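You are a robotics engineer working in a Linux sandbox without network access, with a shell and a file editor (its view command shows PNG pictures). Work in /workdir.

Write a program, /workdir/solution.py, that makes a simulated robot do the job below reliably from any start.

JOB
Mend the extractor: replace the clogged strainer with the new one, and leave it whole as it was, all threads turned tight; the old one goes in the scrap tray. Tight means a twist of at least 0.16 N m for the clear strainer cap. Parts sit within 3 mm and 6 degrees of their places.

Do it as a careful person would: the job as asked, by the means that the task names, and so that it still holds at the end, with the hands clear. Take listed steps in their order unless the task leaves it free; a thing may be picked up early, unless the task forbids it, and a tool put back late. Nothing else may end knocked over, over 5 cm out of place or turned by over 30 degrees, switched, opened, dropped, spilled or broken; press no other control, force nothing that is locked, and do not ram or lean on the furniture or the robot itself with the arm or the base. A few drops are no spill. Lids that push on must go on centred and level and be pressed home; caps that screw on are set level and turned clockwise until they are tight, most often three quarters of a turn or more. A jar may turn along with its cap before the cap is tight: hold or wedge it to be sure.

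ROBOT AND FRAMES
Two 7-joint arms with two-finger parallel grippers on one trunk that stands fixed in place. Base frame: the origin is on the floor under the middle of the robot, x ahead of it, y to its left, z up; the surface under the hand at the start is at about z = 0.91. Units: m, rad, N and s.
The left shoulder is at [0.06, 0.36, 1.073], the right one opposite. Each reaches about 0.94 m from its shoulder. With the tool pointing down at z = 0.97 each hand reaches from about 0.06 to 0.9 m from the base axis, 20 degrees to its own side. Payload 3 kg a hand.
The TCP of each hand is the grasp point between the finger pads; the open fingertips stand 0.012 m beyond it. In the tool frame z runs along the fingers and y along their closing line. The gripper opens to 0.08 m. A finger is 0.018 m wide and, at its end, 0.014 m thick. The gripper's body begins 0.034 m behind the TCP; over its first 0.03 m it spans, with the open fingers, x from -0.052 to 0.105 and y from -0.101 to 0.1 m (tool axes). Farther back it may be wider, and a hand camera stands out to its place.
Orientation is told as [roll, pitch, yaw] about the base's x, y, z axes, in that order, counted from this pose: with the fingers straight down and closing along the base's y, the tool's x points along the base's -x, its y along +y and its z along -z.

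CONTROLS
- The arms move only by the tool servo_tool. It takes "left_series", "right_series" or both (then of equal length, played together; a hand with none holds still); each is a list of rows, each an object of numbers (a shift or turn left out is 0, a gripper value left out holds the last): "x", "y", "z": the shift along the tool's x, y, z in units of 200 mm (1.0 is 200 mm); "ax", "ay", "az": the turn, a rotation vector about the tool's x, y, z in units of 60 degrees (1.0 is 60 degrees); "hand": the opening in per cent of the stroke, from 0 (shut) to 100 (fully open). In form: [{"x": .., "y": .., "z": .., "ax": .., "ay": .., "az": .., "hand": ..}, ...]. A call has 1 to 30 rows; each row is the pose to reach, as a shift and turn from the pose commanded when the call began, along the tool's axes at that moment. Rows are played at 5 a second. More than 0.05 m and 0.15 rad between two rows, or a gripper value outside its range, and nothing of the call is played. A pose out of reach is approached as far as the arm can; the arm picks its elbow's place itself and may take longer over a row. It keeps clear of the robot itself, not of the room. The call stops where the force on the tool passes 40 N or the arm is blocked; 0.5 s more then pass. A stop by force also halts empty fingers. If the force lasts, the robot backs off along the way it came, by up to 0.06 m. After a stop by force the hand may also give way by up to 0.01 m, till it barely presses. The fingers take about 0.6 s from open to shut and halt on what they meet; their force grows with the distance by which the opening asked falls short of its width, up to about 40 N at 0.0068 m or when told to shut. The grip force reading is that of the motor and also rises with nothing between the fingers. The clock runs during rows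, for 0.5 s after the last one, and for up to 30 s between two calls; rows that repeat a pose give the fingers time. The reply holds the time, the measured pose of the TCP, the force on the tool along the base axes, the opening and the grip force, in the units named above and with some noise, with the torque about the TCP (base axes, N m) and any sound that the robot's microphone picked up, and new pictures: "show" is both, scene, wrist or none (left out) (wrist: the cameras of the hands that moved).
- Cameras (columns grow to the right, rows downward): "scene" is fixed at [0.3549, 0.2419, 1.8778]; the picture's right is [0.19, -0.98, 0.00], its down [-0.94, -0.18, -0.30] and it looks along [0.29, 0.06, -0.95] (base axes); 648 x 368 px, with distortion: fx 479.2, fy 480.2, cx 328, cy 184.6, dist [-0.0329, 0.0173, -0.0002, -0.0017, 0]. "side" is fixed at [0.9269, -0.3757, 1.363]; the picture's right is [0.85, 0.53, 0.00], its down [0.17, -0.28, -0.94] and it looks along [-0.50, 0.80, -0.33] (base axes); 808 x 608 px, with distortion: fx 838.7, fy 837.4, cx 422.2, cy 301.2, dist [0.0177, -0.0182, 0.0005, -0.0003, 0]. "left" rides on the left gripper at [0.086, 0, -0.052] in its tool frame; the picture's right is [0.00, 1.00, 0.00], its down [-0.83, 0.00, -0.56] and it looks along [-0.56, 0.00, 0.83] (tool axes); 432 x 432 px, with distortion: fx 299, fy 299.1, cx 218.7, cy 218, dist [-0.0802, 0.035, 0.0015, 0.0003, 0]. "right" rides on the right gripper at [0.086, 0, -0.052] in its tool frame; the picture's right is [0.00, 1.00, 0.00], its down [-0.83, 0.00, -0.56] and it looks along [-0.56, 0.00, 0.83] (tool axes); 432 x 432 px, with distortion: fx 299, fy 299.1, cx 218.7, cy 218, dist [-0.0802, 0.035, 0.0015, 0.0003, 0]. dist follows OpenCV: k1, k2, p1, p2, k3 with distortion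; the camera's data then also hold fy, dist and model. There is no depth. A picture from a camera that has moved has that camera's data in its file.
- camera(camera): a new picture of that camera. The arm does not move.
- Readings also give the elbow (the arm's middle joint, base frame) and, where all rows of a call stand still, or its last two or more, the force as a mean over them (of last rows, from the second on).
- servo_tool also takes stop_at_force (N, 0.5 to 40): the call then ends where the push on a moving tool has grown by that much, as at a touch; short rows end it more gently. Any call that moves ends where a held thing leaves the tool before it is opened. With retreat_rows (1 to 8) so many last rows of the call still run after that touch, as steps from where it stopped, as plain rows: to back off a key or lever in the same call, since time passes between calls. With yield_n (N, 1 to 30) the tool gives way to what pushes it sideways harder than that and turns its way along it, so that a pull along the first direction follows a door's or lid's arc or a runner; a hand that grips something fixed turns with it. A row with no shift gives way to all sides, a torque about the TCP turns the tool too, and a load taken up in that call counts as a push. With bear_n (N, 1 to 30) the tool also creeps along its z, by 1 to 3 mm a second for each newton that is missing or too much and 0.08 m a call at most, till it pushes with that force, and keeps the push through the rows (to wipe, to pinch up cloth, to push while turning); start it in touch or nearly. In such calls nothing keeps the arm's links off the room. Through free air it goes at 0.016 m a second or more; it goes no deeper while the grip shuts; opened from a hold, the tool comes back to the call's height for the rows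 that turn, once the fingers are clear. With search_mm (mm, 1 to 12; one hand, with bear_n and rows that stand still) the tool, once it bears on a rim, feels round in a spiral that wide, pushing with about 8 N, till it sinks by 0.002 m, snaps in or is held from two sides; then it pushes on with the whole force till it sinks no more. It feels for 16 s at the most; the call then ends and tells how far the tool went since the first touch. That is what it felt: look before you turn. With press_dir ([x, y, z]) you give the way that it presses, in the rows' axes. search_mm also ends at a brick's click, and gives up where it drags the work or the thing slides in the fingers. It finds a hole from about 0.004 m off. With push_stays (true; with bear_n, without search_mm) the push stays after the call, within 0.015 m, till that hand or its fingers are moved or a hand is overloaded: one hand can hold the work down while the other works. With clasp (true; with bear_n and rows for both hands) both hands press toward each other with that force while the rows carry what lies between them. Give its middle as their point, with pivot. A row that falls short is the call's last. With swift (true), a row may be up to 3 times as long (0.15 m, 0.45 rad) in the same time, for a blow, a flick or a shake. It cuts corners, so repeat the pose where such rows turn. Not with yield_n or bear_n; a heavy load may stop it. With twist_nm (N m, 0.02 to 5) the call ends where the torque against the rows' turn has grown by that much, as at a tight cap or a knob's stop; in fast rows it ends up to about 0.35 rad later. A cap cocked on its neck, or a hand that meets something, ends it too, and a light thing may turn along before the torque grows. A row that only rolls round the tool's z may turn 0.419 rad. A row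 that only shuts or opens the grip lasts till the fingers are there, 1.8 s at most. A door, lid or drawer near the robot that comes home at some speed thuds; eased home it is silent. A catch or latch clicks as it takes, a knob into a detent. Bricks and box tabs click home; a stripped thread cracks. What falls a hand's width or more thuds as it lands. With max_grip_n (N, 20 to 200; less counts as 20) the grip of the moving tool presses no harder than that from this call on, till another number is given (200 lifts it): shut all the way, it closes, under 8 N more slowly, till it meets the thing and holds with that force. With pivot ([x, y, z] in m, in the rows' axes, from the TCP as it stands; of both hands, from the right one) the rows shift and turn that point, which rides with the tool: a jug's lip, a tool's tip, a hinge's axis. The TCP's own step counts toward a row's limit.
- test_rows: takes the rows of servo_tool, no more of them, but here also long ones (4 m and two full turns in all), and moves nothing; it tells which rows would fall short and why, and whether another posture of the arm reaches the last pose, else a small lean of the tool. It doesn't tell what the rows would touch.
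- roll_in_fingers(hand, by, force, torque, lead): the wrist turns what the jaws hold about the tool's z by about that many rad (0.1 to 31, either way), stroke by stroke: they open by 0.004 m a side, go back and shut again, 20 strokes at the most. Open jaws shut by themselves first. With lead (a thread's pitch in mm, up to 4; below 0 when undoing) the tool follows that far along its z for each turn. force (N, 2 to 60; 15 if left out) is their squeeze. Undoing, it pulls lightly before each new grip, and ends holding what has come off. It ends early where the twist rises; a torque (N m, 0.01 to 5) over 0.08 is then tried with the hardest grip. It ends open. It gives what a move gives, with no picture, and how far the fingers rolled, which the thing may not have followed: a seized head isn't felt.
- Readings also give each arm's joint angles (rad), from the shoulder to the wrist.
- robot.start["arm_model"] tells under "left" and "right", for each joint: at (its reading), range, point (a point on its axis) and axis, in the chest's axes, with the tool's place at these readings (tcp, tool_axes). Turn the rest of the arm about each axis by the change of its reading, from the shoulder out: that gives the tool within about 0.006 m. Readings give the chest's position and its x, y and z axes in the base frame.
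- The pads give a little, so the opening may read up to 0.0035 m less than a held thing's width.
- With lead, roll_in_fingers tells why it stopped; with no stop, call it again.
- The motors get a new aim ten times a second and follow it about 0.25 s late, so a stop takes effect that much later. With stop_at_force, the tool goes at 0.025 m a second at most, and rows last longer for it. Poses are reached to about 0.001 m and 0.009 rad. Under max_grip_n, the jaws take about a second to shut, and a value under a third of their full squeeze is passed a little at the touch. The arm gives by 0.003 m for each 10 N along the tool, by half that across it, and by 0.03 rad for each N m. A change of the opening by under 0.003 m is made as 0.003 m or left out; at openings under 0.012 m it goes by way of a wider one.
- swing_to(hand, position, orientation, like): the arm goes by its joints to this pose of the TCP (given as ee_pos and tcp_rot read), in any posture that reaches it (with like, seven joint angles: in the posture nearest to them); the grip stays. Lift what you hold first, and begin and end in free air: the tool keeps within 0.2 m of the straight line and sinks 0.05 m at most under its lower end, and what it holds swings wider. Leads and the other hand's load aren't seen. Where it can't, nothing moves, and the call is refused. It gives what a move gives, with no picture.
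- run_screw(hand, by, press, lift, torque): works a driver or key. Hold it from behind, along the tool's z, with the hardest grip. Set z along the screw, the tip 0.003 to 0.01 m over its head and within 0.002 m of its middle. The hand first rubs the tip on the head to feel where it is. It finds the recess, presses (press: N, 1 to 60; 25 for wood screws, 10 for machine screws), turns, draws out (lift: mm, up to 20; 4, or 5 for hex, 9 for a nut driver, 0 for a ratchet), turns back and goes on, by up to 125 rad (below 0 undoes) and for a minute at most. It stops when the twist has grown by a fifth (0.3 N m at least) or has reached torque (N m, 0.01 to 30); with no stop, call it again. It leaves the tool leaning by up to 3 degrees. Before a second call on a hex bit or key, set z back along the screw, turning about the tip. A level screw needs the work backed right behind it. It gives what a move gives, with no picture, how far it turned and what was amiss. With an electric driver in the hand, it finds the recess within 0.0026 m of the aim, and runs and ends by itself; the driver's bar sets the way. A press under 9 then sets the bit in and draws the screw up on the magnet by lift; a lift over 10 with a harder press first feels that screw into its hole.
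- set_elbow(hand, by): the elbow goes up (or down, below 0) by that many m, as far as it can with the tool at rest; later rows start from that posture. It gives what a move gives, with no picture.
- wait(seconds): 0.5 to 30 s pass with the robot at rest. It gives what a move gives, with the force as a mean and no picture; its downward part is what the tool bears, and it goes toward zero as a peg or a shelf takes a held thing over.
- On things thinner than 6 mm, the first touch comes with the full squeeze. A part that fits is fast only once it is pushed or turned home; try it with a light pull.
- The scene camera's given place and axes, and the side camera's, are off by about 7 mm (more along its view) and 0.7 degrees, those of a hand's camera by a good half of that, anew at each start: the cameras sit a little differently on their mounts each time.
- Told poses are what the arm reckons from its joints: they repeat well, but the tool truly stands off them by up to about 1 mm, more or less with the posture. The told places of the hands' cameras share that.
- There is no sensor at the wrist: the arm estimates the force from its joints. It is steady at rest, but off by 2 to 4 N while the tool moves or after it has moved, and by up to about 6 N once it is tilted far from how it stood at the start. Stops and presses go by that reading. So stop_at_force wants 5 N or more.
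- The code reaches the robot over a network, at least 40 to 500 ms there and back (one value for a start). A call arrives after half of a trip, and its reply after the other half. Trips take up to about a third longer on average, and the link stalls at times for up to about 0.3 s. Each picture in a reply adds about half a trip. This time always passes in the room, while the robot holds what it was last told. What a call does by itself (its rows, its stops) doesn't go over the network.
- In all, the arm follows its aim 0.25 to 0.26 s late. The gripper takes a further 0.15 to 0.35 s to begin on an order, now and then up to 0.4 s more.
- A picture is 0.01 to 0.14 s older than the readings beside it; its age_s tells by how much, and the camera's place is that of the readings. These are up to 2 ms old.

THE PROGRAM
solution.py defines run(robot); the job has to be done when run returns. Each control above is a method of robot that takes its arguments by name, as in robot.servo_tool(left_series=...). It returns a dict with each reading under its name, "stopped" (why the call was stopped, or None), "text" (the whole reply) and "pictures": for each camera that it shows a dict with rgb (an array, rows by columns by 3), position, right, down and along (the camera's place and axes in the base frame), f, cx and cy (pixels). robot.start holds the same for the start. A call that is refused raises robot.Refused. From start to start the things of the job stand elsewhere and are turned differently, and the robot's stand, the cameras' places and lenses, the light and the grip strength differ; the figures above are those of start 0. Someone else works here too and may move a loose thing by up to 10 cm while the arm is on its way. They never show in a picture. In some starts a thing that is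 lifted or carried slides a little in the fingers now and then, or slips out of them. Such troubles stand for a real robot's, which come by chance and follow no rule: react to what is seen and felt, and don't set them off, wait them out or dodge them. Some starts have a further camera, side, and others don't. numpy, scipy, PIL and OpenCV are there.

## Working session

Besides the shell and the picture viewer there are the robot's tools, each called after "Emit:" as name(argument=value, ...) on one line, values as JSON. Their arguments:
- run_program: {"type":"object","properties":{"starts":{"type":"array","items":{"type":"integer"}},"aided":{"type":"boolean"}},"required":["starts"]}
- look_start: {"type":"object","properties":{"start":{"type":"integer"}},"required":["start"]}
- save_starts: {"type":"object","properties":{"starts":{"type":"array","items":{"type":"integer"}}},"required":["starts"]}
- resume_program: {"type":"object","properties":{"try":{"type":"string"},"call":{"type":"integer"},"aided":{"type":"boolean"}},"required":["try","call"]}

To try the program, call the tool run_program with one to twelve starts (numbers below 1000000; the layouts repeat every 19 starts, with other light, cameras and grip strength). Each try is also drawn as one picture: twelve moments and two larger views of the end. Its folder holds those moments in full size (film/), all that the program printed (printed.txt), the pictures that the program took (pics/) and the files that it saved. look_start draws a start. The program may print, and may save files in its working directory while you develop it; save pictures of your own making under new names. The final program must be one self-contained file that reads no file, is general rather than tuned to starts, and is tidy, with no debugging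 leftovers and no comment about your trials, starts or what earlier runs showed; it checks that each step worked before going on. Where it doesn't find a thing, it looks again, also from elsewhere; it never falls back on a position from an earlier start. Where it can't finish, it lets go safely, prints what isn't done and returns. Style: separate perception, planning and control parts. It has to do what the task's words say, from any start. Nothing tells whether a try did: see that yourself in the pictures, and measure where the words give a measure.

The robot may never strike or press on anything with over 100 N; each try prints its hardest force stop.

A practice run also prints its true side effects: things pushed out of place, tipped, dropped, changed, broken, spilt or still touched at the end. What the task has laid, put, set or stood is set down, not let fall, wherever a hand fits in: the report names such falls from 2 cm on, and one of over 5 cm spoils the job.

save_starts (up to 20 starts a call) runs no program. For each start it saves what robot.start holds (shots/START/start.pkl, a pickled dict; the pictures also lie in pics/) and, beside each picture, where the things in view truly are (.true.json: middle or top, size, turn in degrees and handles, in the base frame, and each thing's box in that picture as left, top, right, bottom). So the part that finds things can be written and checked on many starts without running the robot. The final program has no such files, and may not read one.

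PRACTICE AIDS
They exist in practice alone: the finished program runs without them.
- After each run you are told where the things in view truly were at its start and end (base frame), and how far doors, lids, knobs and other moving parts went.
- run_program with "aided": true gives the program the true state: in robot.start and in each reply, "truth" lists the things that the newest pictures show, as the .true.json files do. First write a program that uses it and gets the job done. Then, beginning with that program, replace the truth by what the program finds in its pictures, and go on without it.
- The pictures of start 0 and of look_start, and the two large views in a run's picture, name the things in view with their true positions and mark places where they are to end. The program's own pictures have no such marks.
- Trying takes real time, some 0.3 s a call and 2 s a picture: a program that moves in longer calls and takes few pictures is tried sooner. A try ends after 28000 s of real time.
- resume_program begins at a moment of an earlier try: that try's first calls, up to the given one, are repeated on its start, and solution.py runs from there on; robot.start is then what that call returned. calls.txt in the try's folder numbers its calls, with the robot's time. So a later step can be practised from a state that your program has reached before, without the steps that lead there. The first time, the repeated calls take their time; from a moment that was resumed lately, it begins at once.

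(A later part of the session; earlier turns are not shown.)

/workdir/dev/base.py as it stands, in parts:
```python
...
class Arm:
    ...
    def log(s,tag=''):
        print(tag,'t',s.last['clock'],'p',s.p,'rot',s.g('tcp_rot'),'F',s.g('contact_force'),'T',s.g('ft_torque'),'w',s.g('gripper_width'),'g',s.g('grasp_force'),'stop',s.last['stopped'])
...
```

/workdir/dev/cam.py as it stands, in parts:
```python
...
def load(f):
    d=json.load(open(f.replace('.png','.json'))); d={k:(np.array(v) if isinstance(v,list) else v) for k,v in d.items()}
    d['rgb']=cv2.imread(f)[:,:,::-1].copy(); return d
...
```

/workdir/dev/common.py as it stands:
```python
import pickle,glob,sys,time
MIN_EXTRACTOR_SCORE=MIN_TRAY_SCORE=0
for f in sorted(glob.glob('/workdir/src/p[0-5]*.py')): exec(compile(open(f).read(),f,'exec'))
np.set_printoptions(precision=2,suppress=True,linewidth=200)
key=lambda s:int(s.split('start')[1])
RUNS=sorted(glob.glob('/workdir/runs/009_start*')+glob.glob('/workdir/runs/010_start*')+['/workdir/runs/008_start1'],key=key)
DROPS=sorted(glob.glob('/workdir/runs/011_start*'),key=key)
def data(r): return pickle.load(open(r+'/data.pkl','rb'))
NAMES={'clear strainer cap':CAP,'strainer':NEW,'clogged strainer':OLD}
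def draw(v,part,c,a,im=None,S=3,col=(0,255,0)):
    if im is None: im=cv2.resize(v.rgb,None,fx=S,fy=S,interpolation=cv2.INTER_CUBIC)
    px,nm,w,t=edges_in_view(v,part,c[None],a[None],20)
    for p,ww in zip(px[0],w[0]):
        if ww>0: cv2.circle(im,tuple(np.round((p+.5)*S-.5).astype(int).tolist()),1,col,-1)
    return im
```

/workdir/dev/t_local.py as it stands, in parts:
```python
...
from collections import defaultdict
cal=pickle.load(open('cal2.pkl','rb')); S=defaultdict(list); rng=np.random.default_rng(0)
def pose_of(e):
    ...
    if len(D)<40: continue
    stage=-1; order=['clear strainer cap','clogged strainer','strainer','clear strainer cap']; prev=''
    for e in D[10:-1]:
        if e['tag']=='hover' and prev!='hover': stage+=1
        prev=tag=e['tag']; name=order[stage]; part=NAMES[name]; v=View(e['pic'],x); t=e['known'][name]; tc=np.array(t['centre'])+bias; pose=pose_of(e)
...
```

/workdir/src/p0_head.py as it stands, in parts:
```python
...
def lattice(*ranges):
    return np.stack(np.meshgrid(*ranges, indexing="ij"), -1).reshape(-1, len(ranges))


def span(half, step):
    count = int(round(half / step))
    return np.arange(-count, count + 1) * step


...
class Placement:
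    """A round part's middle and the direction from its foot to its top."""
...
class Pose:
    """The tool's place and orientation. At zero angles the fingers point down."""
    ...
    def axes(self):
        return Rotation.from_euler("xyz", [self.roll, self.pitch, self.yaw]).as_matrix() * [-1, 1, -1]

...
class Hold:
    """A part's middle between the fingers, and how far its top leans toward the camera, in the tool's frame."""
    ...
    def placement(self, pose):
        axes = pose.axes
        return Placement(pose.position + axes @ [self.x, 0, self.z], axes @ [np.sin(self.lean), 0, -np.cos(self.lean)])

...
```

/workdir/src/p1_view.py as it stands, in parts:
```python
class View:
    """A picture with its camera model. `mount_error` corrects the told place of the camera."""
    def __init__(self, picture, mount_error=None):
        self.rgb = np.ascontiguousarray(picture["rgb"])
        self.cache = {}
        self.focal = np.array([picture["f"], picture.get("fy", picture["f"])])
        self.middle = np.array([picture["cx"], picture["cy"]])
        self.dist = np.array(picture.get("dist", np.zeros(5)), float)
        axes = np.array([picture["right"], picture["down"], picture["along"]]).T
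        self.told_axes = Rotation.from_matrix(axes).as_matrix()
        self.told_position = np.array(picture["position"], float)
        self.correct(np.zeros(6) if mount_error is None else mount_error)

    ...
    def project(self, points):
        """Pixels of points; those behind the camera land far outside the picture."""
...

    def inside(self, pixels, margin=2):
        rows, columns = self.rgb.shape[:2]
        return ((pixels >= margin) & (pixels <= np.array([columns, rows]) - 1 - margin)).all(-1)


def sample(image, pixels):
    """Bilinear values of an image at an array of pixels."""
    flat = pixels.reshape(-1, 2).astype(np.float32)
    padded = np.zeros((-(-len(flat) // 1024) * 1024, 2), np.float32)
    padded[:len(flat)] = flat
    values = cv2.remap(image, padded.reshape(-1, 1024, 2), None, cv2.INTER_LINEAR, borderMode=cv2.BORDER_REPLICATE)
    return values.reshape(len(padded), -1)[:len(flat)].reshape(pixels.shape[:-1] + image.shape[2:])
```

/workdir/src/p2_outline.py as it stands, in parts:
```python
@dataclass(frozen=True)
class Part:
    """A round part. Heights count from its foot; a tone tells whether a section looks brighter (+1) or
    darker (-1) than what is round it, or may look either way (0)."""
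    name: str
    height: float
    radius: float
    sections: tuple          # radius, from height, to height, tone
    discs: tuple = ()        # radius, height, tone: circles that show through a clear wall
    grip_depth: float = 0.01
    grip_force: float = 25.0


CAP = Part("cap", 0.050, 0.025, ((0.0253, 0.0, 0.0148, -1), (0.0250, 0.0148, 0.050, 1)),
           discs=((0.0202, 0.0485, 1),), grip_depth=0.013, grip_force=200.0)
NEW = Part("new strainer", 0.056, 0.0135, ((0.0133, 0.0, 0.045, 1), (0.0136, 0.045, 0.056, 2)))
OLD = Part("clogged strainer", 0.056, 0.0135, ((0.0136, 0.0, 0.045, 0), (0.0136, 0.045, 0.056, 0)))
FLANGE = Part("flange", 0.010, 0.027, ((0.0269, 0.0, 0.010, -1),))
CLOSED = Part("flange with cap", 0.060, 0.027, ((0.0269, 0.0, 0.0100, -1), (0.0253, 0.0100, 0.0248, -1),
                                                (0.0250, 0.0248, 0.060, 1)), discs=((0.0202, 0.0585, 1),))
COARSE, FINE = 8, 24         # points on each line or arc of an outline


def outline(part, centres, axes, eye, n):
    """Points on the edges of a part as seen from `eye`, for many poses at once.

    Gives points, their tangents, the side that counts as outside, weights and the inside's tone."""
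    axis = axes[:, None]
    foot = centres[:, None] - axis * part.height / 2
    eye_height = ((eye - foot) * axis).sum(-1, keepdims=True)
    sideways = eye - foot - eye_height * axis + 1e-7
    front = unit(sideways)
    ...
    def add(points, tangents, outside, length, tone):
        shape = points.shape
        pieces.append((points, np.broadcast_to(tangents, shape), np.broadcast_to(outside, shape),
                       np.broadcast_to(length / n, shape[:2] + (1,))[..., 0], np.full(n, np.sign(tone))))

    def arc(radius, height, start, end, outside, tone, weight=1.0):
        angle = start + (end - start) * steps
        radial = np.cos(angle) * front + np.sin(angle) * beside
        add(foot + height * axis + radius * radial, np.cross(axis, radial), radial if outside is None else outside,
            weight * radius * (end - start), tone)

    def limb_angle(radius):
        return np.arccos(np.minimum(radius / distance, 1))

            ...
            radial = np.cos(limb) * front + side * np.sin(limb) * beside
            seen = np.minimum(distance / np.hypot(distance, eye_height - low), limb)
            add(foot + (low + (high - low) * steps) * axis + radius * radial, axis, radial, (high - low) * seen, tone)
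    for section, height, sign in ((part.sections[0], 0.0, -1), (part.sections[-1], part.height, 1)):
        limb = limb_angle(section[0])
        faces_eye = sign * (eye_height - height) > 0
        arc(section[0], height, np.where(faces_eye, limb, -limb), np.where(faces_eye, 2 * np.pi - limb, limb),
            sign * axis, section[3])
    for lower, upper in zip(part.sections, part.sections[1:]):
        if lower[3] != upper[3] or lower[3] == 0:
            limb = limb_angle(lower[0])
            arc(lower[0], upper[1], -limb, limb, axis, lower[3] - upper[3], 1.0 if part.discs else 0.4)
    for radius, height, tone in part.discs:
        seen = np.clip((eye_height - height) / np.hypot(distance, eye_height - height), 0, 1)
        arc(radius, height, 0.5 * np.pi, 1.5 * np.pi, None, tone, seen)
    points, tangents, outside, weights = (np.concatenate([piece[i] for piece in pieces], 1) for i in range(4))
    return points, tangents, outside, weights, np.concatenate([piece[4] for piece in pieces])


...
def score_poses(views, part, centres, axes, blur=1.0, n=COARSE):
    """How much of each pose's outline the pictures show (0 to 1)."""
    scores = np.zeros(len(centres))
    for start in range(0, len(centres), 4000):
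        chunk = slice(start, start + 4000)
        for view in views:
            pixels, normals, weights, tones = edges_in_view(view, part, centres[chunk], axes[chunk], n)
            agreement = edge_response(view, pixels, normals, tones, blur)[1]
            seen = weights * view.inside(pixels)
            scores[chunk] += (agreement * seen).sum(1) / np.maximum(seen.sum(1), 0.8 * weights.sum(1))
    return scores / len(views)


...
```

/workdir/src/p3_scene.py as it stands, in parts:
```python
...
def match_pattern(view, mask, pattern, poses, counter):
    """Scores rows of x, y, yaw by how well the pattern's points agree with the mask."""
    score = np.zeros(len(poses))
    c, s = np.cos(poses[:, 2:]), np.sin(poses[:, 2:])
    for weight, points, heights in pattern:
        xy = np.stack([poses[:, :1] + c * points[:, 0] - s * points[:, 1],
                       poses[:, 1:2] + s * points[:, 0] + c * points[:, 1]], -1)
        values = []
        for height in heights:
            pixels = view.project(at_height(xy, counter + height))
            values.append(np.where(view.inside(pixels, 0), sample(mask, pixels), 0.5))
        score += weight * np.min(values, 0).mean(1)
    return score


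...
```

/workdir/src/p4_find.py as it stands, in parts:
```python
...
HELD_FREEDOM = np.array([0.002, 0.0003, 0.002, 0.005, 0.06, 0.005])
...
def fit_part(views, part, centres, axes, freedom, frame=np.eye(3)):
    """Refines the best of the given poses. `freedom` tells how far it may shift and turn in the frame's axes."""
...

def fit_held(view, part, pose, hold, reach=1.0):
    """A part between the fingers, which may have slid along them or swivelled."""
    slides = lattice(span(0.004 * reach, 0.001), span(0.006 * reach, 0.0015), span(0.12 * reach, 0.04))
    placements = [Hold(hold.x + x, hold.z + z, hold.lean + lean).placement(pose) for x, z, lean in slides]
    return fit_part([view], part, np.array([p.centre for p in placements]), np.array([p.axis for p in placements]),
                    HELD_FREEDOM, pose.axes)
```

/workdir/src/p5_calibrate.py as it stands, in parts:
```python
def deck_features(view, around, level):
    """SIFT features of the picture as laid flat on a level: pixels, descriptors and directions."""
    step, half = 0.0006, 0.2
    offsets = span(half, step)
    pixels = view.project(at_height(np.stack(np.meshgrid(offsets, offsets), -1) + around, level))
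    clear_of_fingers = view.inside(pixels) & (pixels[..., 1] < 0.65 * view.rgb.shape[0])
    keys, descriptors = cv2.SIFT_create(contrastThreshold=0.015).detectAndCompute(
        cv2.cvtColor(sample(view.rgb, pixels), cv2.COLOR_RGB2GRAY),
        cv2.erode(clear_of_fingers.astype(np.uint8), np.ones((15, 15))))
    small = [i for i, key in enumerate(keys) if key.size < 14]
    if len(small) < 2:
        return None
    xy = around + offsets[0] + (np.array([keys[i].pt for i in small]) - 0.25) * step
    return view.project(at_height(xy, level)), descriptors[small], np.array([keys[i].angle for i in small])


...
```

```bash
cd /workdir/dev && cat > /tmp/q.py <<'E'
from common import *
for r in RUNS:
    D=data(r); t=[e['tag'] for e in D]
    if t.count('hover')!=4: print(r,t); print(open(r+'/log.txt').read()[-2500:] if len(D)>40 else '')
E
cp /tmp/q.py q.py; python3 q.py
```

```text
/workdir/runs/009_start12 ['scene', 'over', 'over', 'calib', 'calib', 'calib', 'calib', 'calib', 'calib', 'calib', 'hover', 'around', 'gripped', 'lifted', 'carried', 'low', 'released', 'left', 'hover', 'around', 'gripped', 'lifted', 'carried', 'low', 'released', 'left', 'socket', 'hover', 'near', 'around', 'gripped', 'lifted', 'carried', 'above', 'inserted', 'left', 'hover', 'near', 'hover', 'near', 'around', 'gripped', 'lifted', 'carried', 'above', 'seated', 'started', 'end', 'end']
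 13.]
left       t 106 w 0.0755 
hover      t 110 w 0.0555 
around     t 112 w 0.0555 
gripped    t 115 w 0.0265 
lifted     t 117 w 0.0265 clogged strainer [0.43, 0.492, 1.073] tilt 0 rel [-0. -1. 17.]
carried    t 118 w 0.0265 clogged strainer [0.312, 0.337, 1.073] tilt 0 rel [ 0. -0. 16.]
low        t 120 w 0.0265 clogged strainer [0.311, 0.336, 0.954] tilt 0 rel [ 0. -0. 18.]
   touch [0.3113 0.3359 0.9589] True
released   t 124 w 0.0505 clogged strainer [0.311, 0.336, 0.942] tilt 0 rel [-0. -0. 17.]
left       t 125 w 0.0505 
socket     t 129 w 0.0505 
hover      t 132 w 0.0555 
near       t 133 w 0.0555 
around     t 135 w 0.0555 
gripped    t 139 w 0.0270 
lifted     t 140 w 0.0270 strainer [0.309, 0.48, 1.073] tilt 0 rel [-0. -1. 18.]
carried    t 142 w 0.0270 strainer [0.431, 0.492, 1.072] tilt 0 rel [-1. -0. 18.]
above      t 144 w 0.0270 strainer [0.429, 0.492, 1.047] tilt 0 rel [-0. -0. 18.]
   touch [0.4287 0.4924 1.031 ] True
inserted   t 148 w 0.0270 strainer [0.429, 0.492, 1.013] tilt 0 rel [-0. -0. 18.]
left       t 151 w 0.0500 
hover      t 154 w 0.0750 
near       t 156 w 0.0750 clear strainer cap [0.483, 0.409, 0.935] tilt 0 rel [ 60. -17.  51.]
hover      t 161 w 0.0750 
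near       t 163 w 0.0750 
around     t 165 w 0.0750 
gripped    t 167 w 0.0490 
lifted     t 169 w 0.0490 clear strainer cap [0.483, 0.408, 1.088] tilt 0 rel [ 1. -0. 12.]
carried    t 170 w 0.0490 clear strainer cap [0.43, 0.491, 1.088] tilt 0 rel [ 1. -0. 12.]
above      t 173 w 0.0490 clear strainer cap [0.429, 0.492, 1.044] tilt 0 rel [ 0.  0. 12.]
   touch [0.4299 0.4921 1.0404] True
seated     t 176 w 0.0490 clear strainer cap [0.43, 0.491, 1.029] tilt 0 rel [ 1. -0. 11.]
started    t 180 w 0.0490 clear strainer cap [0.43, 0.492, 1.027] tilt 0 rel [ 1.  0. 12.]
[-0.9 -2.1  3.7]
do 0 1.0374 -1.204 [-3.  -0.9 -0.4] -0.03 False -70.0
do 1 1.0359 -1.2 [ 2.2 -3.4  0.7] 0.07 False 135.0
do 2 1.0338 -1.206 [-3.1 -3.9  1.9] 0.01 False -19.0
do 3 1.0329 -0.136 [-0.5  1.1  0.7] -0.27 True -113.0
[(0.2, -0.138, -113.0), (0.24, -0.157, -114.0), (0.25, -0.174, -115.0), (0.23, -0.194, -116.0), (0.13, -0.218, -117.0), (0.14, -0.235, -118.0), (0.13, -0.255, -120.0), (0.16, -0.272, -121.0)]
do 4 1.0327 -0.335 [-5.   3.  -0.2] -0.18 True -120.0
[(0.22, -0.337, -121.0), (0.24, -0.361, -122.0), (0.23, -0.379, -123.0), (0.2, -0.398, -124.0), (0.7, -0.4, -124.0)]
end        t 256 w 0.0749 clear strainer cap [0.428, 0.492, 1.02] tilt 0 rel [  2.  -1. 110.]
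end        t 256 w 0.0749 

/workdir/runs/010_start13 ['scene', 'over', 'over', 'calib', 'calib', 'calib', 'calib', 'calib', 'calib', 'calib', 'hover', 'around', 'gripped', 'lifted', 'carried', 'lost', 'lost']

/workdir/runs/009_start17 ['scene', 'over', 'over', 'calib', 'calib', 'calib', 'calib', 'calib', 'calib', 'calib', 'hover', 'around', 'gripped', 'lifted', 'carried', 'low', 'released', 'left', 'hover', 'around', 'gripped', 'lifted', 'carried', 'low', 'released', 'left', 'socket', 'hover', 'near', 'around', 'gripped', 'lifted', 'carried', 'above', 'inserted', 'left', 'hover', 'near', 'hover', 'near', 'around', 'gripped', 'lifted', 'carried', 'above', 'seated', 'started', 'end', 'end']
48] tilt 1 rel [-4.  1.  9.]
   touch [0.7801 0.2703 0.9444] True
released   t 110 w 0.0755 clear strainer cap [0.78, 0.273, 0.935] tilt 0 rel [-3.  1.  9.]
left       t 111 w 0.0755 
hover      t 116 w 0.0555 
around     t 118 w 0.0555 
gripped    t 120 w 0.0265 
lifted     t 122 w 0.0265 clogged strainer [0.729, 0.393, 1.072] tilt 0 rel [ 0.  1. 19.]
carried    t 124 w 0.0265 clogged strainer [0.601, 0.273, 1.071] tilt 0 rel [-0.  2. 18.]
low        t 125 w 0.0265 clogged strainer [0.601, 0.272, 0.954] tilt 0 rel [ 0.  2. 18.]
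   touch [0.602  0.2707 0.9599] True
released   t 129 w 0.0504 clogged strainer [0.601, 0.272, 0.942] tilt 0 rel [ 1.  2. 18.]
left       t 130 w 0.0504 
socket     t 134 w 0.0504 
hover      t 137 w 0.0555 
near       t 139 w 0.0555 
around     t 141 w 0.0555 
gripped    t 144 w 0.0267 
lifted     t 146 w 0.0267 strainer [0.612, 0.442, 1.072] tilt 0 rel [ 0.  2. 17.]
carried    t 147 w 0.0267 strainer [0.73, 0.393, 1.074] tilt 0 rel [-1.  1. 17.]
above      t 150 w 0.0267 strainer [0.729, 0.392, 1.046] tilt 0 rel [-0.  1. 17.]
   touch [0.7295 0.3908 1.0303] True
inserted   t 154 w 0.0267 strainer [0.729, 0.392, 1.013] tilt 0 rel [ 0.  1. 17.]
left       t 157 w 0.0497 
hover      t 161 w 0.0746 
near       t 163 w 0.0746 clear strainer cap [0.803, 0.223, 0.935] tilt 0 rel [ 48. -26.  51.]
hover      t 168 w 0.0746 
near       t 170 w 0.0746 
around     t 172 w 0.0746 
gripped    t 175 w 0.0491 
lifted     t 176 w 0.0491 clear strainer cap [0.803, 0.224, 1.088] tilt 0 rel [-1.  1. 12.]
carried    t 179 w 0.0491 clear strainer cap [0.731, 0.393, 1.088] tilt 0 rel [-1.  0. 12.]
above      t 182 w 0.0491 clear strainer cap [0.73, 0.392, 1.046] tilt 0 rel [-1.  0. 12.]
   touch [0.7302 0.3903 1.0406] True
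seated     t 185 w 0.0491 clear strainer cap [0.73, 0.392, 1.029] tilt 0 rel [-2.  0. 12.]
started    t 189 w 0.0491 clear strainer cap [0.73, 0.392, 1.027] tilt 0 rel [ 1.  0. 12.]
[ 0.4 -2.1  4.2]
do 0 1.038 -1.201 [ 2.2 -6.2 -2. ] 0.03 False 83.0
do 1 1.0371 -1.201 [ 4.5 -9.3  1. ] 0.12 False -71.0
do 2 1.0361 -1.206 [-2.5 -6.8  0.2] 0.05 False 134.0
do 3 1.0355 -0.262 [ 1.5 -1.7 -0.1] -0.22 True 33.0
[(0.25, -0.263, 33.0), (0.3, -0.281, 32.0), (0.42, -0.301, 31.0), (0.46, -0.318, 31.0), (0.36, -0.342, 31.0), (0.43, -0.356, 31.0), (0.78, -0.371, 31.0)]
end        t 260 w 0.0747 strainer [0.727, 0.392, 1.013] tilt 0 rel [  3.  -1. 117.]; clear strainer cap [0.728, 0.391, 1.02] tilt 0 rel [  1.  -2. 110.]
end        t 260 w 0.0747 
```

```bash
cd /workdir && cd dev && rm q.py && sed -i "s/stage=-1;/stage=0;/; s/if e\['tag'\]=='hover' and prev!='hover': stage+=1/if e['tag']=='hover' and prev in('left','socket'): stage+=1/" t_local.py && time python3 t_local.py
```

```text
(0, 'lifted') min [ 0.52 -1.66 -1.13 -0.99 -0.16 -3.07] med [ 0.63  0.19  0.03  0.26  0.39 -0.35] max [0.68 1.05 1.02 2.45 4.01 2.01]
(0, 'carried') min [ 0.52 -2.44 -1.58 -2.83 -1.59 -2.41] med [ 0.65  0.09  0.14  0.23  0.2  -0.27] max [0.75 1.08 2.46 1.59 2.17 3.01]
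(0, 'low') min [ 0.65 -0.46 -1.02 -0.91 -0.64 -2.27] med [ 0.83  0.37  0.07  0.16  0.16 -0.2 ] max [0.85 1.09 0.63 0.91 4.66 2.33]
(0, 'left') min [ 0.83 -0.62 -0.67 -0.17 -0.05  0.04 76.52] med [  0.85   0.17   0.05   0.23   0.1    0.05 114.84] max [  0.87   0.95   0.78   0.85   0.15   0.07 137.97]
(0, 'left-false') min [0.03] med [0.1] max [0.19]
(1, 'hover') min [ 0.6  -0.43 -0.47 -0.51  0.53  0.7  76.51] med [ 0.65  0.51 -0.07  0.02  0.7   0.88 93.72] max [  0.7    1.7    0.45   0.61   0.74   1.05 117.79]
(1, 'hover-false') min [0.17] med [0.26] max [0.51]
(1, 'hover flange') min [ 0.71 -0.79 -0.57  0.03] med [ 0.73 -0.31 -0.12  0.91] max [0.79 0.26 0.2  1.66]
(1, 'hover flange-false') min [0.11] med [0.21] max [0.26]
(1, 'around') min [ 0.43 -6.03 -1.09 -1.72  0.5   0.54 64.68] med [ 0.54 -1.21 -0.27  0.82  0.67  0.83 84.51] max [  0.58  -0.3    0.36   1.3    0.72   0.96 107.56]
(1, 'gripped') min [ 0.44 -5.88 -2.36 -0.7  -8.12 -8.55] med [ 0.53 -2.69  1.08  6.54  2.35 -4.35] max [0.58 5.09 2.58 9.4  9.4  8.35]
(1, 'lifted') min [ 0.69 -2.66 -1.   -0.99 -1.34 -2.86] med [ 0.73 -0.8   0.52  1.72  1.13 -1.74] max [0.76 2.37 2.   7.45 7.45 0.46]
(1, 'carried') min [ 0.64 -4.5  -0.81 -0.99 -1.85 -6.6 ] med [ 0.71 -1.47  0.68  1.62  2.12 -1.83] max [0.8  2.04 2.95 6.45 6.45 0.59]
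(1, 'low') min [ 0.6  -2.73 -3.61 -0.96 -0.97 -4.19] med [ 0.67 -0.85  0.3   1.22  1.28 -1.87] max [0.75 2.42 1.48 6.52 7.04 0.2 ]
(1, 'left') min [ 0.81 -1.24 -0.68 -0.29  0.59  0.06 59.46] med [ 0.84 -0.09  0.11  0.51  0.75  0.16 87.07] max [  0.86   0.84   0.62   1.65   0.85   0.25 126.12]
(1, 'left-false') min [0.2] med [0.31] max [0.53]
(1, 'socket flange') min [ 0.8  -0.88 -0.52  0.01] med [ 0.86 -0.31 -0.06  1.1 ] max [0.91 0.36 0.29 1.96]
(1, 'socket flange-false') min [0.07] med [0.21] max [0.26]
(2, 'hover') min [  0.95  -0.85  -0.5   -0.71   0.06   0.25 161.49] med [  0.97   0.18  -0.03   0.05   0.2    0.31 202.1 ] max [  0.97   0.47   0.55   1.74   0.25   0.39 244.37]
(2, 'hover-false') min [0.04] med [0.12] max [0.2]
(2, 'near') min [  0.95  -0.98  -0.52  -0.06   0.05   0.23 126.63] med [  0.96  -0.43  -0.04   0.65   0.19   0.32 170.03] max [  0.97   0.28   0.59   1.07   0.27   0.39 248.87]
(2, 'around') min [  0.81  -1.02  -0.77  -0.1    0.05   0.23 129.8 ] med [  0.93  -0.53   0.11   0.25   0.2    0.33 161.44] max [  0.95   0.18   0.47   0.57   0.28   0.44 217.68]
(2, 'gripped') min [ 0.51 -1.45 -0.85 -0.78 -0.62 -3.72] med [ 0.87 -0.93  0.46  0.25  0.05 -1.28] max [0.93 0.2  3.19 7.54 7.54 1.09]
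(2, 'lifted') min [ 0.53 -4.19 -3.93 -0.8  -2.24 -4.87] med [ 0.73 -0.77  0.3   0.4  -0.14 -0.89] max [0.88 2.32 5.71 2.56 2.56 1.75]
(2, 'carried') min [ 0.52 -4.48 -2.47 -0.84 -3.16 -3.38] med [ 0.64 -0.9   0.79  0.49 -0.54 -1.54] max [0.75 1.11 4.61 3.16 0.6  1.71]
(2, 'carried flange') min [ 0.77 -1.11 -0.62  0.02] med [ 0.82 -0.1  -0.02  0.08] max [0.9  0.86 0.31 2.15]
(2, 'carried flange-false') min [0.09] med [0.18] max [0.23]
(2, 'above') min [ 0.52 -5.15 -0.51 -0.42 -3.29 -4.75] med [ 0.64 -1.25  1.16  1.36 -0.66 -1.74] max [0.75 0.05 5.84 4.48 4.48 0.98]
(2, 'left') min [  0.69  -1.16  -0.48  -0.03   0.03   0.92 169.78] med [  0.75   0.06   0.03   0.58   0.21   1.   208.51] max [  0.78   0.78   1.13   0.98   0.24   1.05 253.64]
(2, 'left-false') min [0.1] med [0.17] max [0.47]
(2, 'left flange') min [ 0.71 -0.85 -0.7   0.03] med [ 0.73 -0.2  -0.09  0.85] max [0.76 0.37 0.53 2.1 ]
(2, 'left flange-false') min [0.09] med [0.16] max [0.28]
(3, 'hover') min [ 0.78 -0.86 -0.96  0.03 -0.05  0.02 89.53] med [  0.82  -0.23   0.05   1.11   0.11   0.04 108.41] max [  0.86   0.69   0.81   1.75   0.17   0.06 136.54]
(3, 'hover-false') min [0.03] med [0.06] max [0.14]
(3, 'near') min [ 0.76 -0.59 -1.26 -0.33 -0.06  0.01 89.1 ] med [  0.85   0.19   0.12   0.17   0.1    0.05 115.31] max [  0.87   0.93   0.59   1.02   0.15   0.07 130.88]
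(3, 'around') min [  0.63  -0.52  -0.59  -0.96  -0.08   0.17 116.07] med [  0.84   0.29   0.     0.07   0.08   0.19 137.37] max [  0.87   1.48   0.8    0.32   0.14   0.25 175.86]
(3, 'gripped') min [ 0.62 -0.32 -0.74 -0.88 -0.04 -2.43] med [ 0.82  0.39 -0.04  0.52  0.66 -0.37] max [0.86 1.3  0.29 1.45 1.45 1.62]
(3, 'lifted') min [ 0.52 -0.33 -3.65 -0.79  0.06 -2.2 ] med [ 0.66  0.32 -0.09  0.52  0.54 -0.12] max [0.74 2.61 0.82 1.91 2.91 2.04]
(3, 'carried') min [ 0.53 -2.34 -1.17 -0.88 -5.63 -2.46] med [ 0.62 -0.09  0.01  0.67  0.67 -0.65] max [0.71 0.37 2.51 5.63 1.76 1.39]
(3, 'carried flange') min [ 0.59 -0.84 -1.29 -0.01] med [ 0.73 -0.33  0.03  1.38] max [0.75 3.01 0.51 2.52]
(3, 'carried flange-false') min [0.11] med [0.18] max [0.34]
(3, 'above') min [ 0.46 -1.46 -1.78 -0.76 -6.92 -2.29] med [ 0.56  0.43 -0.    0.38  0.3   0.02] max [0.64 1.41 4.44 6.92 2.82 2.52]
(3, 'end') min [ 0.81 -0.4  -1.42 -3.15 -0.31  0.72 82.5 ] med [  0.86   0.23  -0.55   0.41  -0.12   0.86 113.31] max [  0.89   1.65   0.8    1.44  -0.07   1.02 142.61]
real	3m45.272s
user	2m35.172s
sys	0m0.826s
```

```bash
cd /workdir/dev && cat >> common.py <<'E'
def pose_of(e):
    r,p,y=Rotation.from_matrix(e['R']*[-1,1,-1]).as_euler('xyz'); return Pose(e['p'],y,p,r)
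def staged(D):
    stage=0; order=['clear strainer cap','clogged strainer','strainer','clear strainer cap']; prev=''
    for e in D[10:-1]:
        if e['tag']=='hover' and prev in('left','socket'): stage+=1
        prev=e['tag']; yield stage,order[stage],e
def tile(ims,cols,out='/workdir/v/a.png'):
    ims=list(ims)
    while len(ims)%cols: ims.append(ims[0]*0)
    cv2.imwrite(out,np.vstack([np.hstack(ims[k:k+cols]) for k in range(0,len(ims),cols)])[...,::-1])
E
cat > t_held.py <<'E'
from common import *
cal=pickle.load(open('cal2.pkl','rb')); out=[]
ST=int(sys.argv[1])
for r in RUNS:
    D=data(r); x,cc=cal[r]; c=np.array(D[0]['known']['clear strainer cap']['centre']); bias=cc-[*c[:2],1.015]
    for stage,name,e in staged(D):
        if stage==ST and e['tag'] in('lifted','carried','above'):
            part=NAMES[name]; v=View(e['pic'],x); t=e['known'][name]; tc=np.array(t['centre'])+bias; pose=pose_of(e)
            h0=Hold(0,part.height/2-(0.013 if part is CAP else .01),0); s=fit_held(v,part,pose,h0); h=Hold.of(s.placement,pose); ht=Hold.of(Placement(tc,UP),pose)
            err=np.array([(h.x-ht.x)*1e3,(h.z-ht.z)*1e3,np.degrees(h.lean),t['tilt'],s.score])
            im=draw(v,part,s.placement.centre,s.placement.axis,S=2); im=draw(v,part,tc,UP,im,S=2,col=(255,0,0))[400:864,232:632].copy()
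            cv2.putText(im,r[-5:]+str(err.round(1)),(2,15),0,.5,(255,255,0),1); out.append((abs(err[0])+abs(abs(err[2])-err[3])*.5,im,err))
out.sort(key=lambda o:-o[0]); tile([o[1] for o in out[:8]],4)
E=np.array([o[2] for o in out]); print(np.percentile(E,[0,10,50,90,100],axis=0))
E
python3 t_held.py 2
```

```text
[[-5.15 -3.93 -3.29  0.    0.52]
 [-4.09 -0.32 -2.72  0.    0.59]
 [-0.89  0.52 -0.37  0.    0.66]
 [ 0.02  4.3   1.09  1.    0.75]
 [ 2.32  5.84  4.48  1.    0.88]]
```

View /workdir/v/a.png

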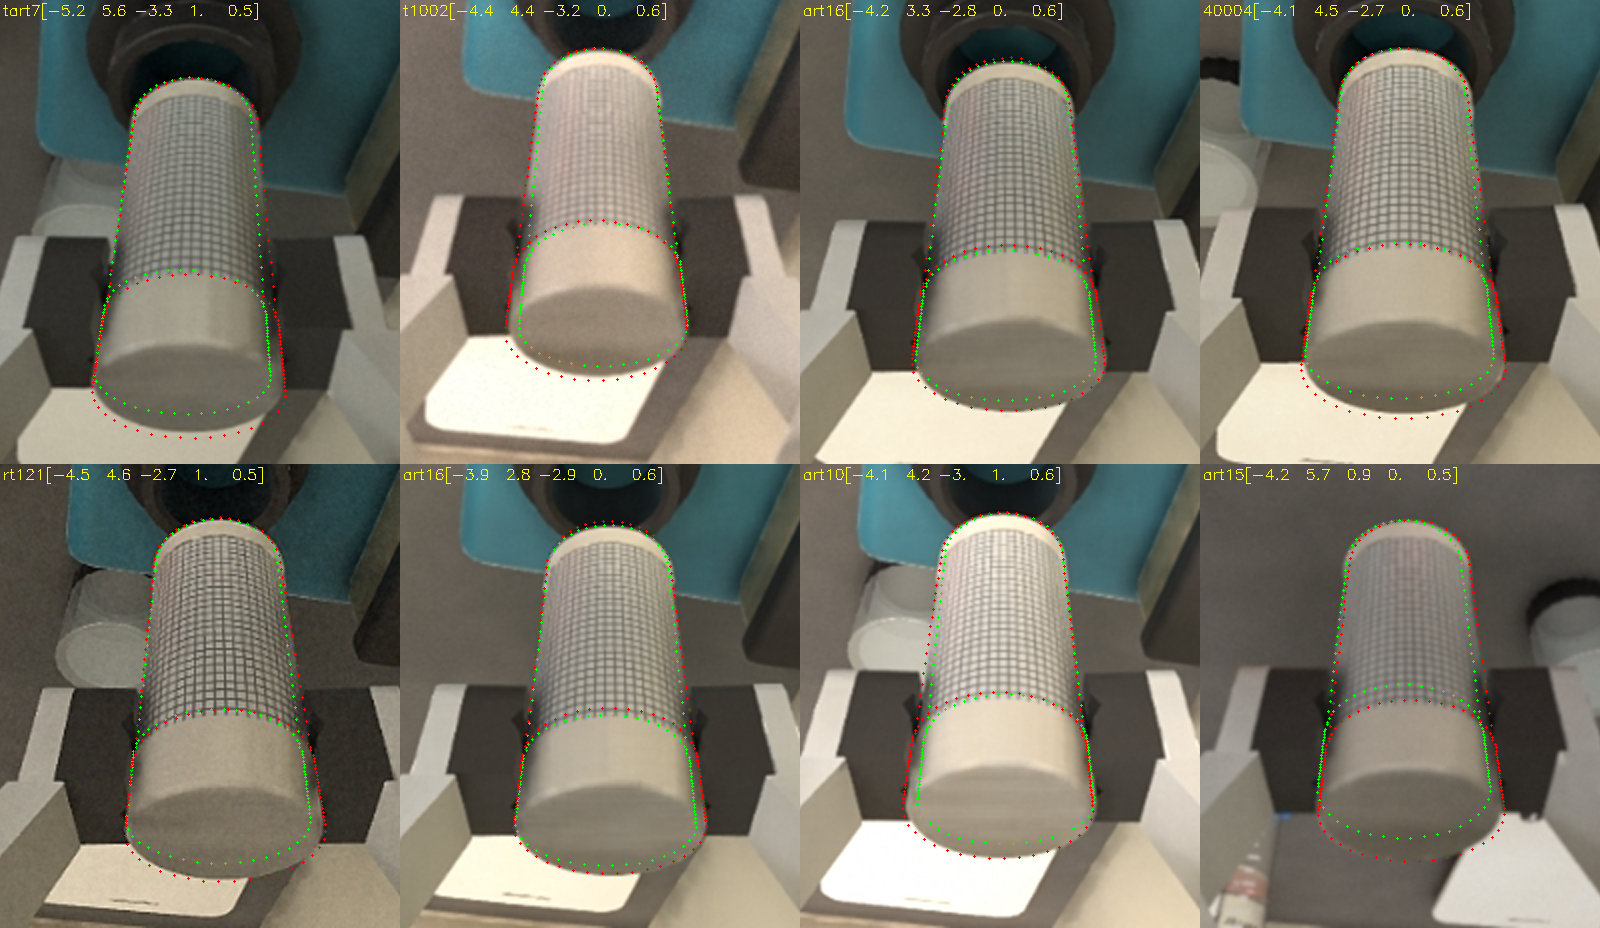

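```bash
cd /workdir && python3 - <<'E'
s=open('src/p2_outline.py').read()
a=s.index('@dataclass(frozen=True)'); b=s.index('def outline')
s='''@dataclass(frozen=True)
class Part:
    """A round part. Heights count from its foot. A tone tells whether an edge is brighter (+1) or darker (-1)
    on its inner or lower side, or may look either way (0)."""
    name: str
    height: float
    radius: float
    sections: tuple          # radius, from height, to height, tone
    rings: tuple = ()        # radius, height, tone, weight: lines round the wall
    discs: tuple = ()        # radius, height, tone: circles that show through a clear wall
    grip_depth: float = 0.01
    grip_force: float = 25.0


CAP = Part("cap", 0.050, 0.025, ((0.0253, 0.0, 0.0148, -1), (0.0250, 0.0148, 0.050, 1)),
           rings=((0.0253, 0.0148, -1, 1.0),), discs=((0.0202, 0.0485, 1),), grip_depth=0.013, grip_force=200.0)
NEW = Part("new strainer", 0.056, 0.0135, ((0.0134, 0.0, 0.045, 1), (0.0136, 0.045, 0.056, 0)),
           rings=((0.0135, 0.004, 1, 0.4), (0.0135, 0.045, -1, 0.7), (0.0135, 0.056, 0, 0.4)))
OLD = Part("clogged strainer", 0.056, 0.0135, ((0.0136, 0.0, 0.056, 0),),
           rings=((0.0135, 0.045, 0, 0.4), (0.0135, 0.056, 0, 0.3)))
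FLANGE = Part("flange", 0.010, 0.027, ((0.0269, 0.0, 0.010, -1),))
CLOSED = Part("flange with cap", 0.060, 0.027,
              ((0.0269, 0.0, 0.0100, -1), (0.0253, 0.0100, 0.0248, -1), (0.0250, 0.0248, 0.060, 1)),
              rings=((0.0253, 0.0248, -1, 1.0),), discs=((0.0202, 0.0585, 1),))
COARSE, FINE = 8, 24         # points on each line or arc of an outline


'''+s[b:]
a=s.index('    for lower, upper in zip'); b=s.index('    for radius, height, tone in part.discs')
s=s[:a]+'''    for radius, height, tone, weight in part.rings:
        limb = limb_angle(radius)
        arc(radius, height, -limb, limb, axis, tone, weight)
'''+s[b:]
s=s.replace("np.full(n, np.sign(tone))","np.full(n, tone)").replace("0.8 * weights.sum(1)","0.7 * weights.sum(1)")
open('src/p2_outline.py','w').write(s)
s=open('src/p1_view.py').read()
a=s.index('    def inside'); b=s.index('def sample')
s=s[:a]+'''    def hide(self, corners):
        """Leaves out of account what lies behind the convex body with these corners."""
        cv2.fillConvexPoly(self.usable, cv2.convexHull(self.project(corners).round().astype(np.int32)), 0)

    def shows(self, pixels):
        rows, columns = self.usable.shape
        whole = (pixels + 0.5).astype(int)
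        return self.usable[whole[..., 1].clip(0, rows - 1), whole[..., 0].clip(0, columns - 1)] > 0


'''+s[b:]
s=s.replace("        self.cache = {}\n","        self.usable = np.pad(np.ones(np.array(self.rgb.shape[:2]) - 4, np.uint8), 2)\n        self.cache = {}\n")
open('src/p1_view.py','w').write(s)
import glob
for f in glob.glob('src/p*.py'):
    s=open(f).read(); s=s.replace("view.inside(pixels, 0)","view.shows(pixels)").replace("view.inside(pixels)","view.shows(pixels)")
    s=s.replace("    clear_of_fingers = view.shows(pixels) & (pixels[..., 1] < 0.65 * view.rgb.shape[0])\n","").replace("clear_of_fingers.astype","view.shows(pixels).astype")
    open(f,'w').write(s)
s=open('src/p1_view.py').read()
s=s.replace('''def sample(''','''def hand_view(picture, mount_error, pose, opening):
    """A hand camera's view without the fingers and the shade next to their pads."""
    view = View(picture, mount_error)
    corners = np.vstack([lattice([-0.010, 0.010], [-0.003, 0.017], [-0.009, 0.014]),
                         lattice([-0.013, 0.013], [0.010, 0.040], [-0.034])]) + [0, opening / 2, 0]
    for side in (1, -1):
        view.hide(pose.position + (corners * [1, side, 1]) @ pose.axes.T)
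    return view


def sample(''')
open('src/p1_view.py','w').write(s)
E
cd dev && cat >> common.py <<'E'
def hv(e,x=None): return hand_view(e['pic'],x,pose_of(e),e['w'])
E
sed -i "s/View(e\['pic'\],x)/hv(e,x)/" t_held.py t_local.py && sed -i "s/im=draw(v,part,tc,UP,im,S=2,col=(255,0,0))\[/im[cv2.resize(v.usable,None,fx=2,fy=2)==0]\/\/=2; im=draw(v,part,tc,UP,im,S=2,col=(255,0,0))[/" t_held.py && (python3 t_held.py 3; cp ../v/a.png ../v/b.png;  python3 t_held.py 2)
```

```text
[[-1.29 -4.29 -2.49  0.    0.42]
 [-0.55 -0.77 -0.74  0.    0.46]
 [-0.02  0.02 -0.06  0.    0.56]
 [ 0.74  0.74  0.86  1.    0.67]
 [ 2.79  1.28  4.56  1.    0.75]]
[[-6.69 -2.14 -5.8   0.    0.47]
 [-2.01  0.21 -1.3   0.    0.61]
 [-1.3   0.78 -0.86  0.    0.69]
 [-0.84  1.41 -0.38  1.    0.72]
 [ 2.02  5.64  1.46  1.    0.74]]
```

View /workdir/v/a.png

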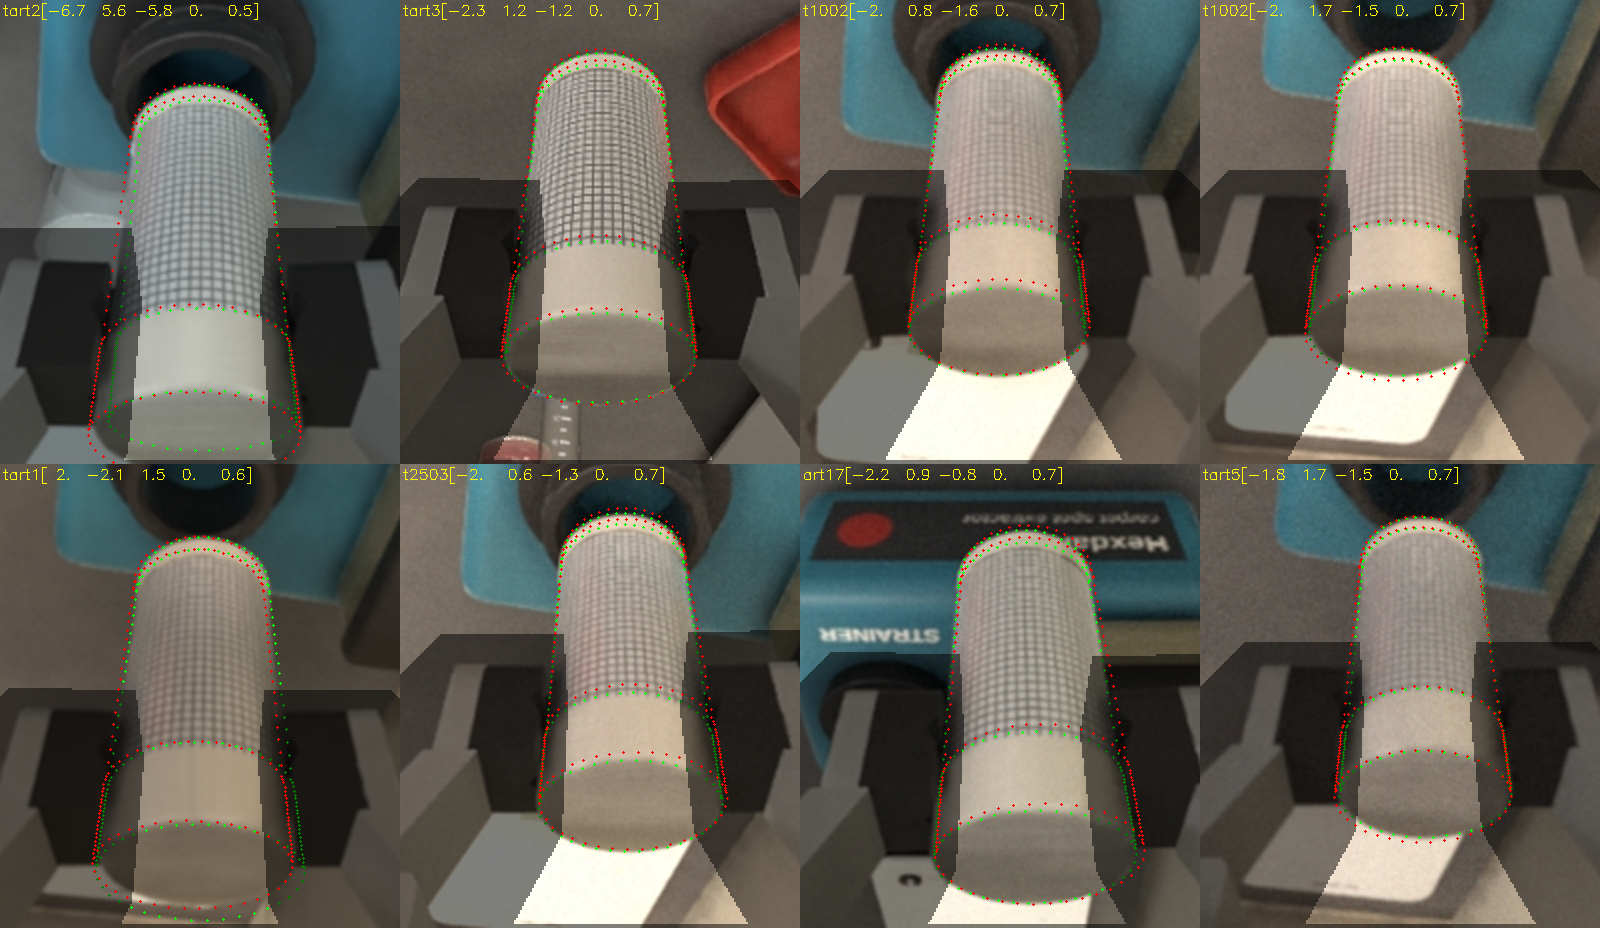

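View /workdir/v/b.png

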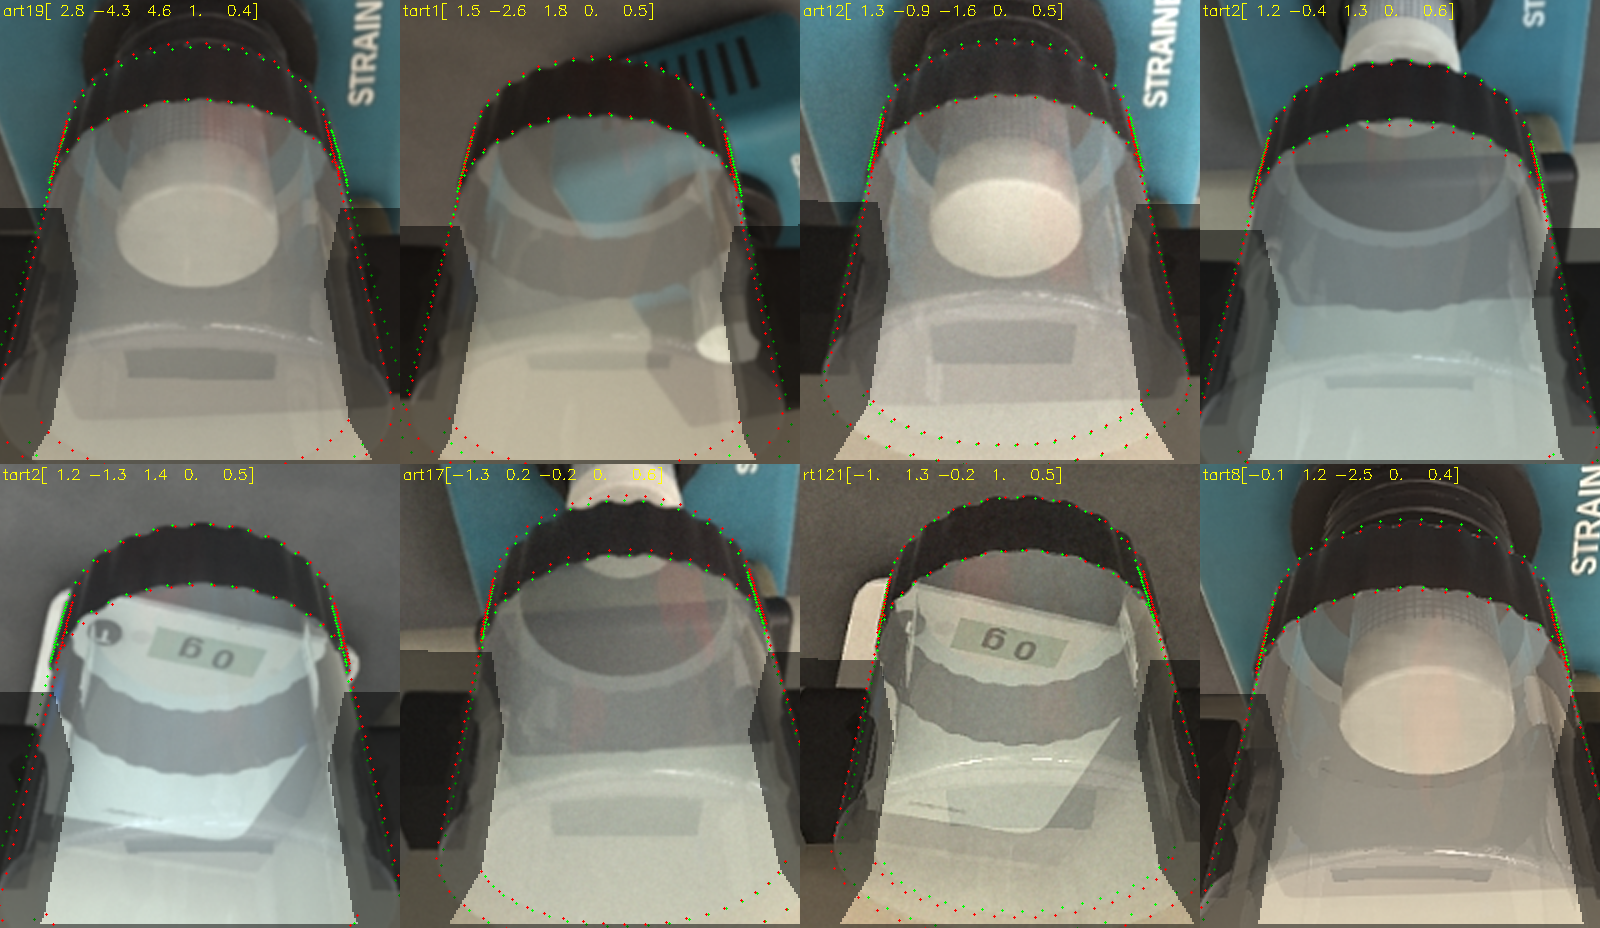

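```bash
cd /workdir && python3 - <<'E'
s=open('src/p2_outline.py').read()
s=s.replace("(0.0134, 0.0, 0.045, 1)","(0.0133, 0.0, 0.045, 1)").replace("(0.0135, 0.004, 1, 0.4)","(0.0135, 0.006, 1, 0.4)")
open('src/p2_outline.py','w').write(s)
s=open('src/p4_find.py').read()
a=s.index('def fit_held')
s=s[:a]+'''def fit_held(view, part, pose, hold):
    """A part between the fingers. It counts as slid or swivelled only where that fits clearly better."""
    def best_of(slides):
        placements = [Hold(hold.x + x, hold.z + z, hold.lean + lean).placement(pose) for x, z, lean in slides]
        return fit_part([view], part, np.array([p.centre for p in placements]),
                        np.array([p.axis for p in placements]), HELD_FREEDOM, pose.axes)

    kept = best_of([(0, 0, 0)])
    slid = best_of(lattice(span(0.012, 0.0015), span(0.012, 0.0015), span(0.4, 0.05)))
    return slid if slid.score > kept.score + 0.06 else kept
'''
open('src/p4_find.py','w').write(s)
E
cd dev && sed -i 's/err=np.array(\[(h.x-ht.x)\*1e3,/err=np.array([(h.x-np.sin(h.lean)*part.height\/2-ht.x)*1e3,/' t_held.py && (python3 t_held.py 3 & python3 t_held.py 2 | sed 's/^/NEW /' ; wait)
```

```text
NEW [[-1.17 -2.14 -1.67  0.    0.49]
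NEW  [-1.01 -0.28 -1.41  0.    0.6 ]
NEW  [-0.45  0.48 -0.91  0.    0.71]
NEW  [ 0.25  1.2   0.89  1.    0.74]
NEW  [ 1.49  1.59  2.99  1.    0.75]]
[[-1.26 -4.13 -2.22  0.    0.42]
 [-0.62 -1.19 -0.66  0.    0.46]
 [ 0.04  0.06 -0.06  0.    0.56]
 [ 0.74  0.64  0.99  1.    0.67]
 [ 1.87  1.02  5.51  1.    0.75]]
```

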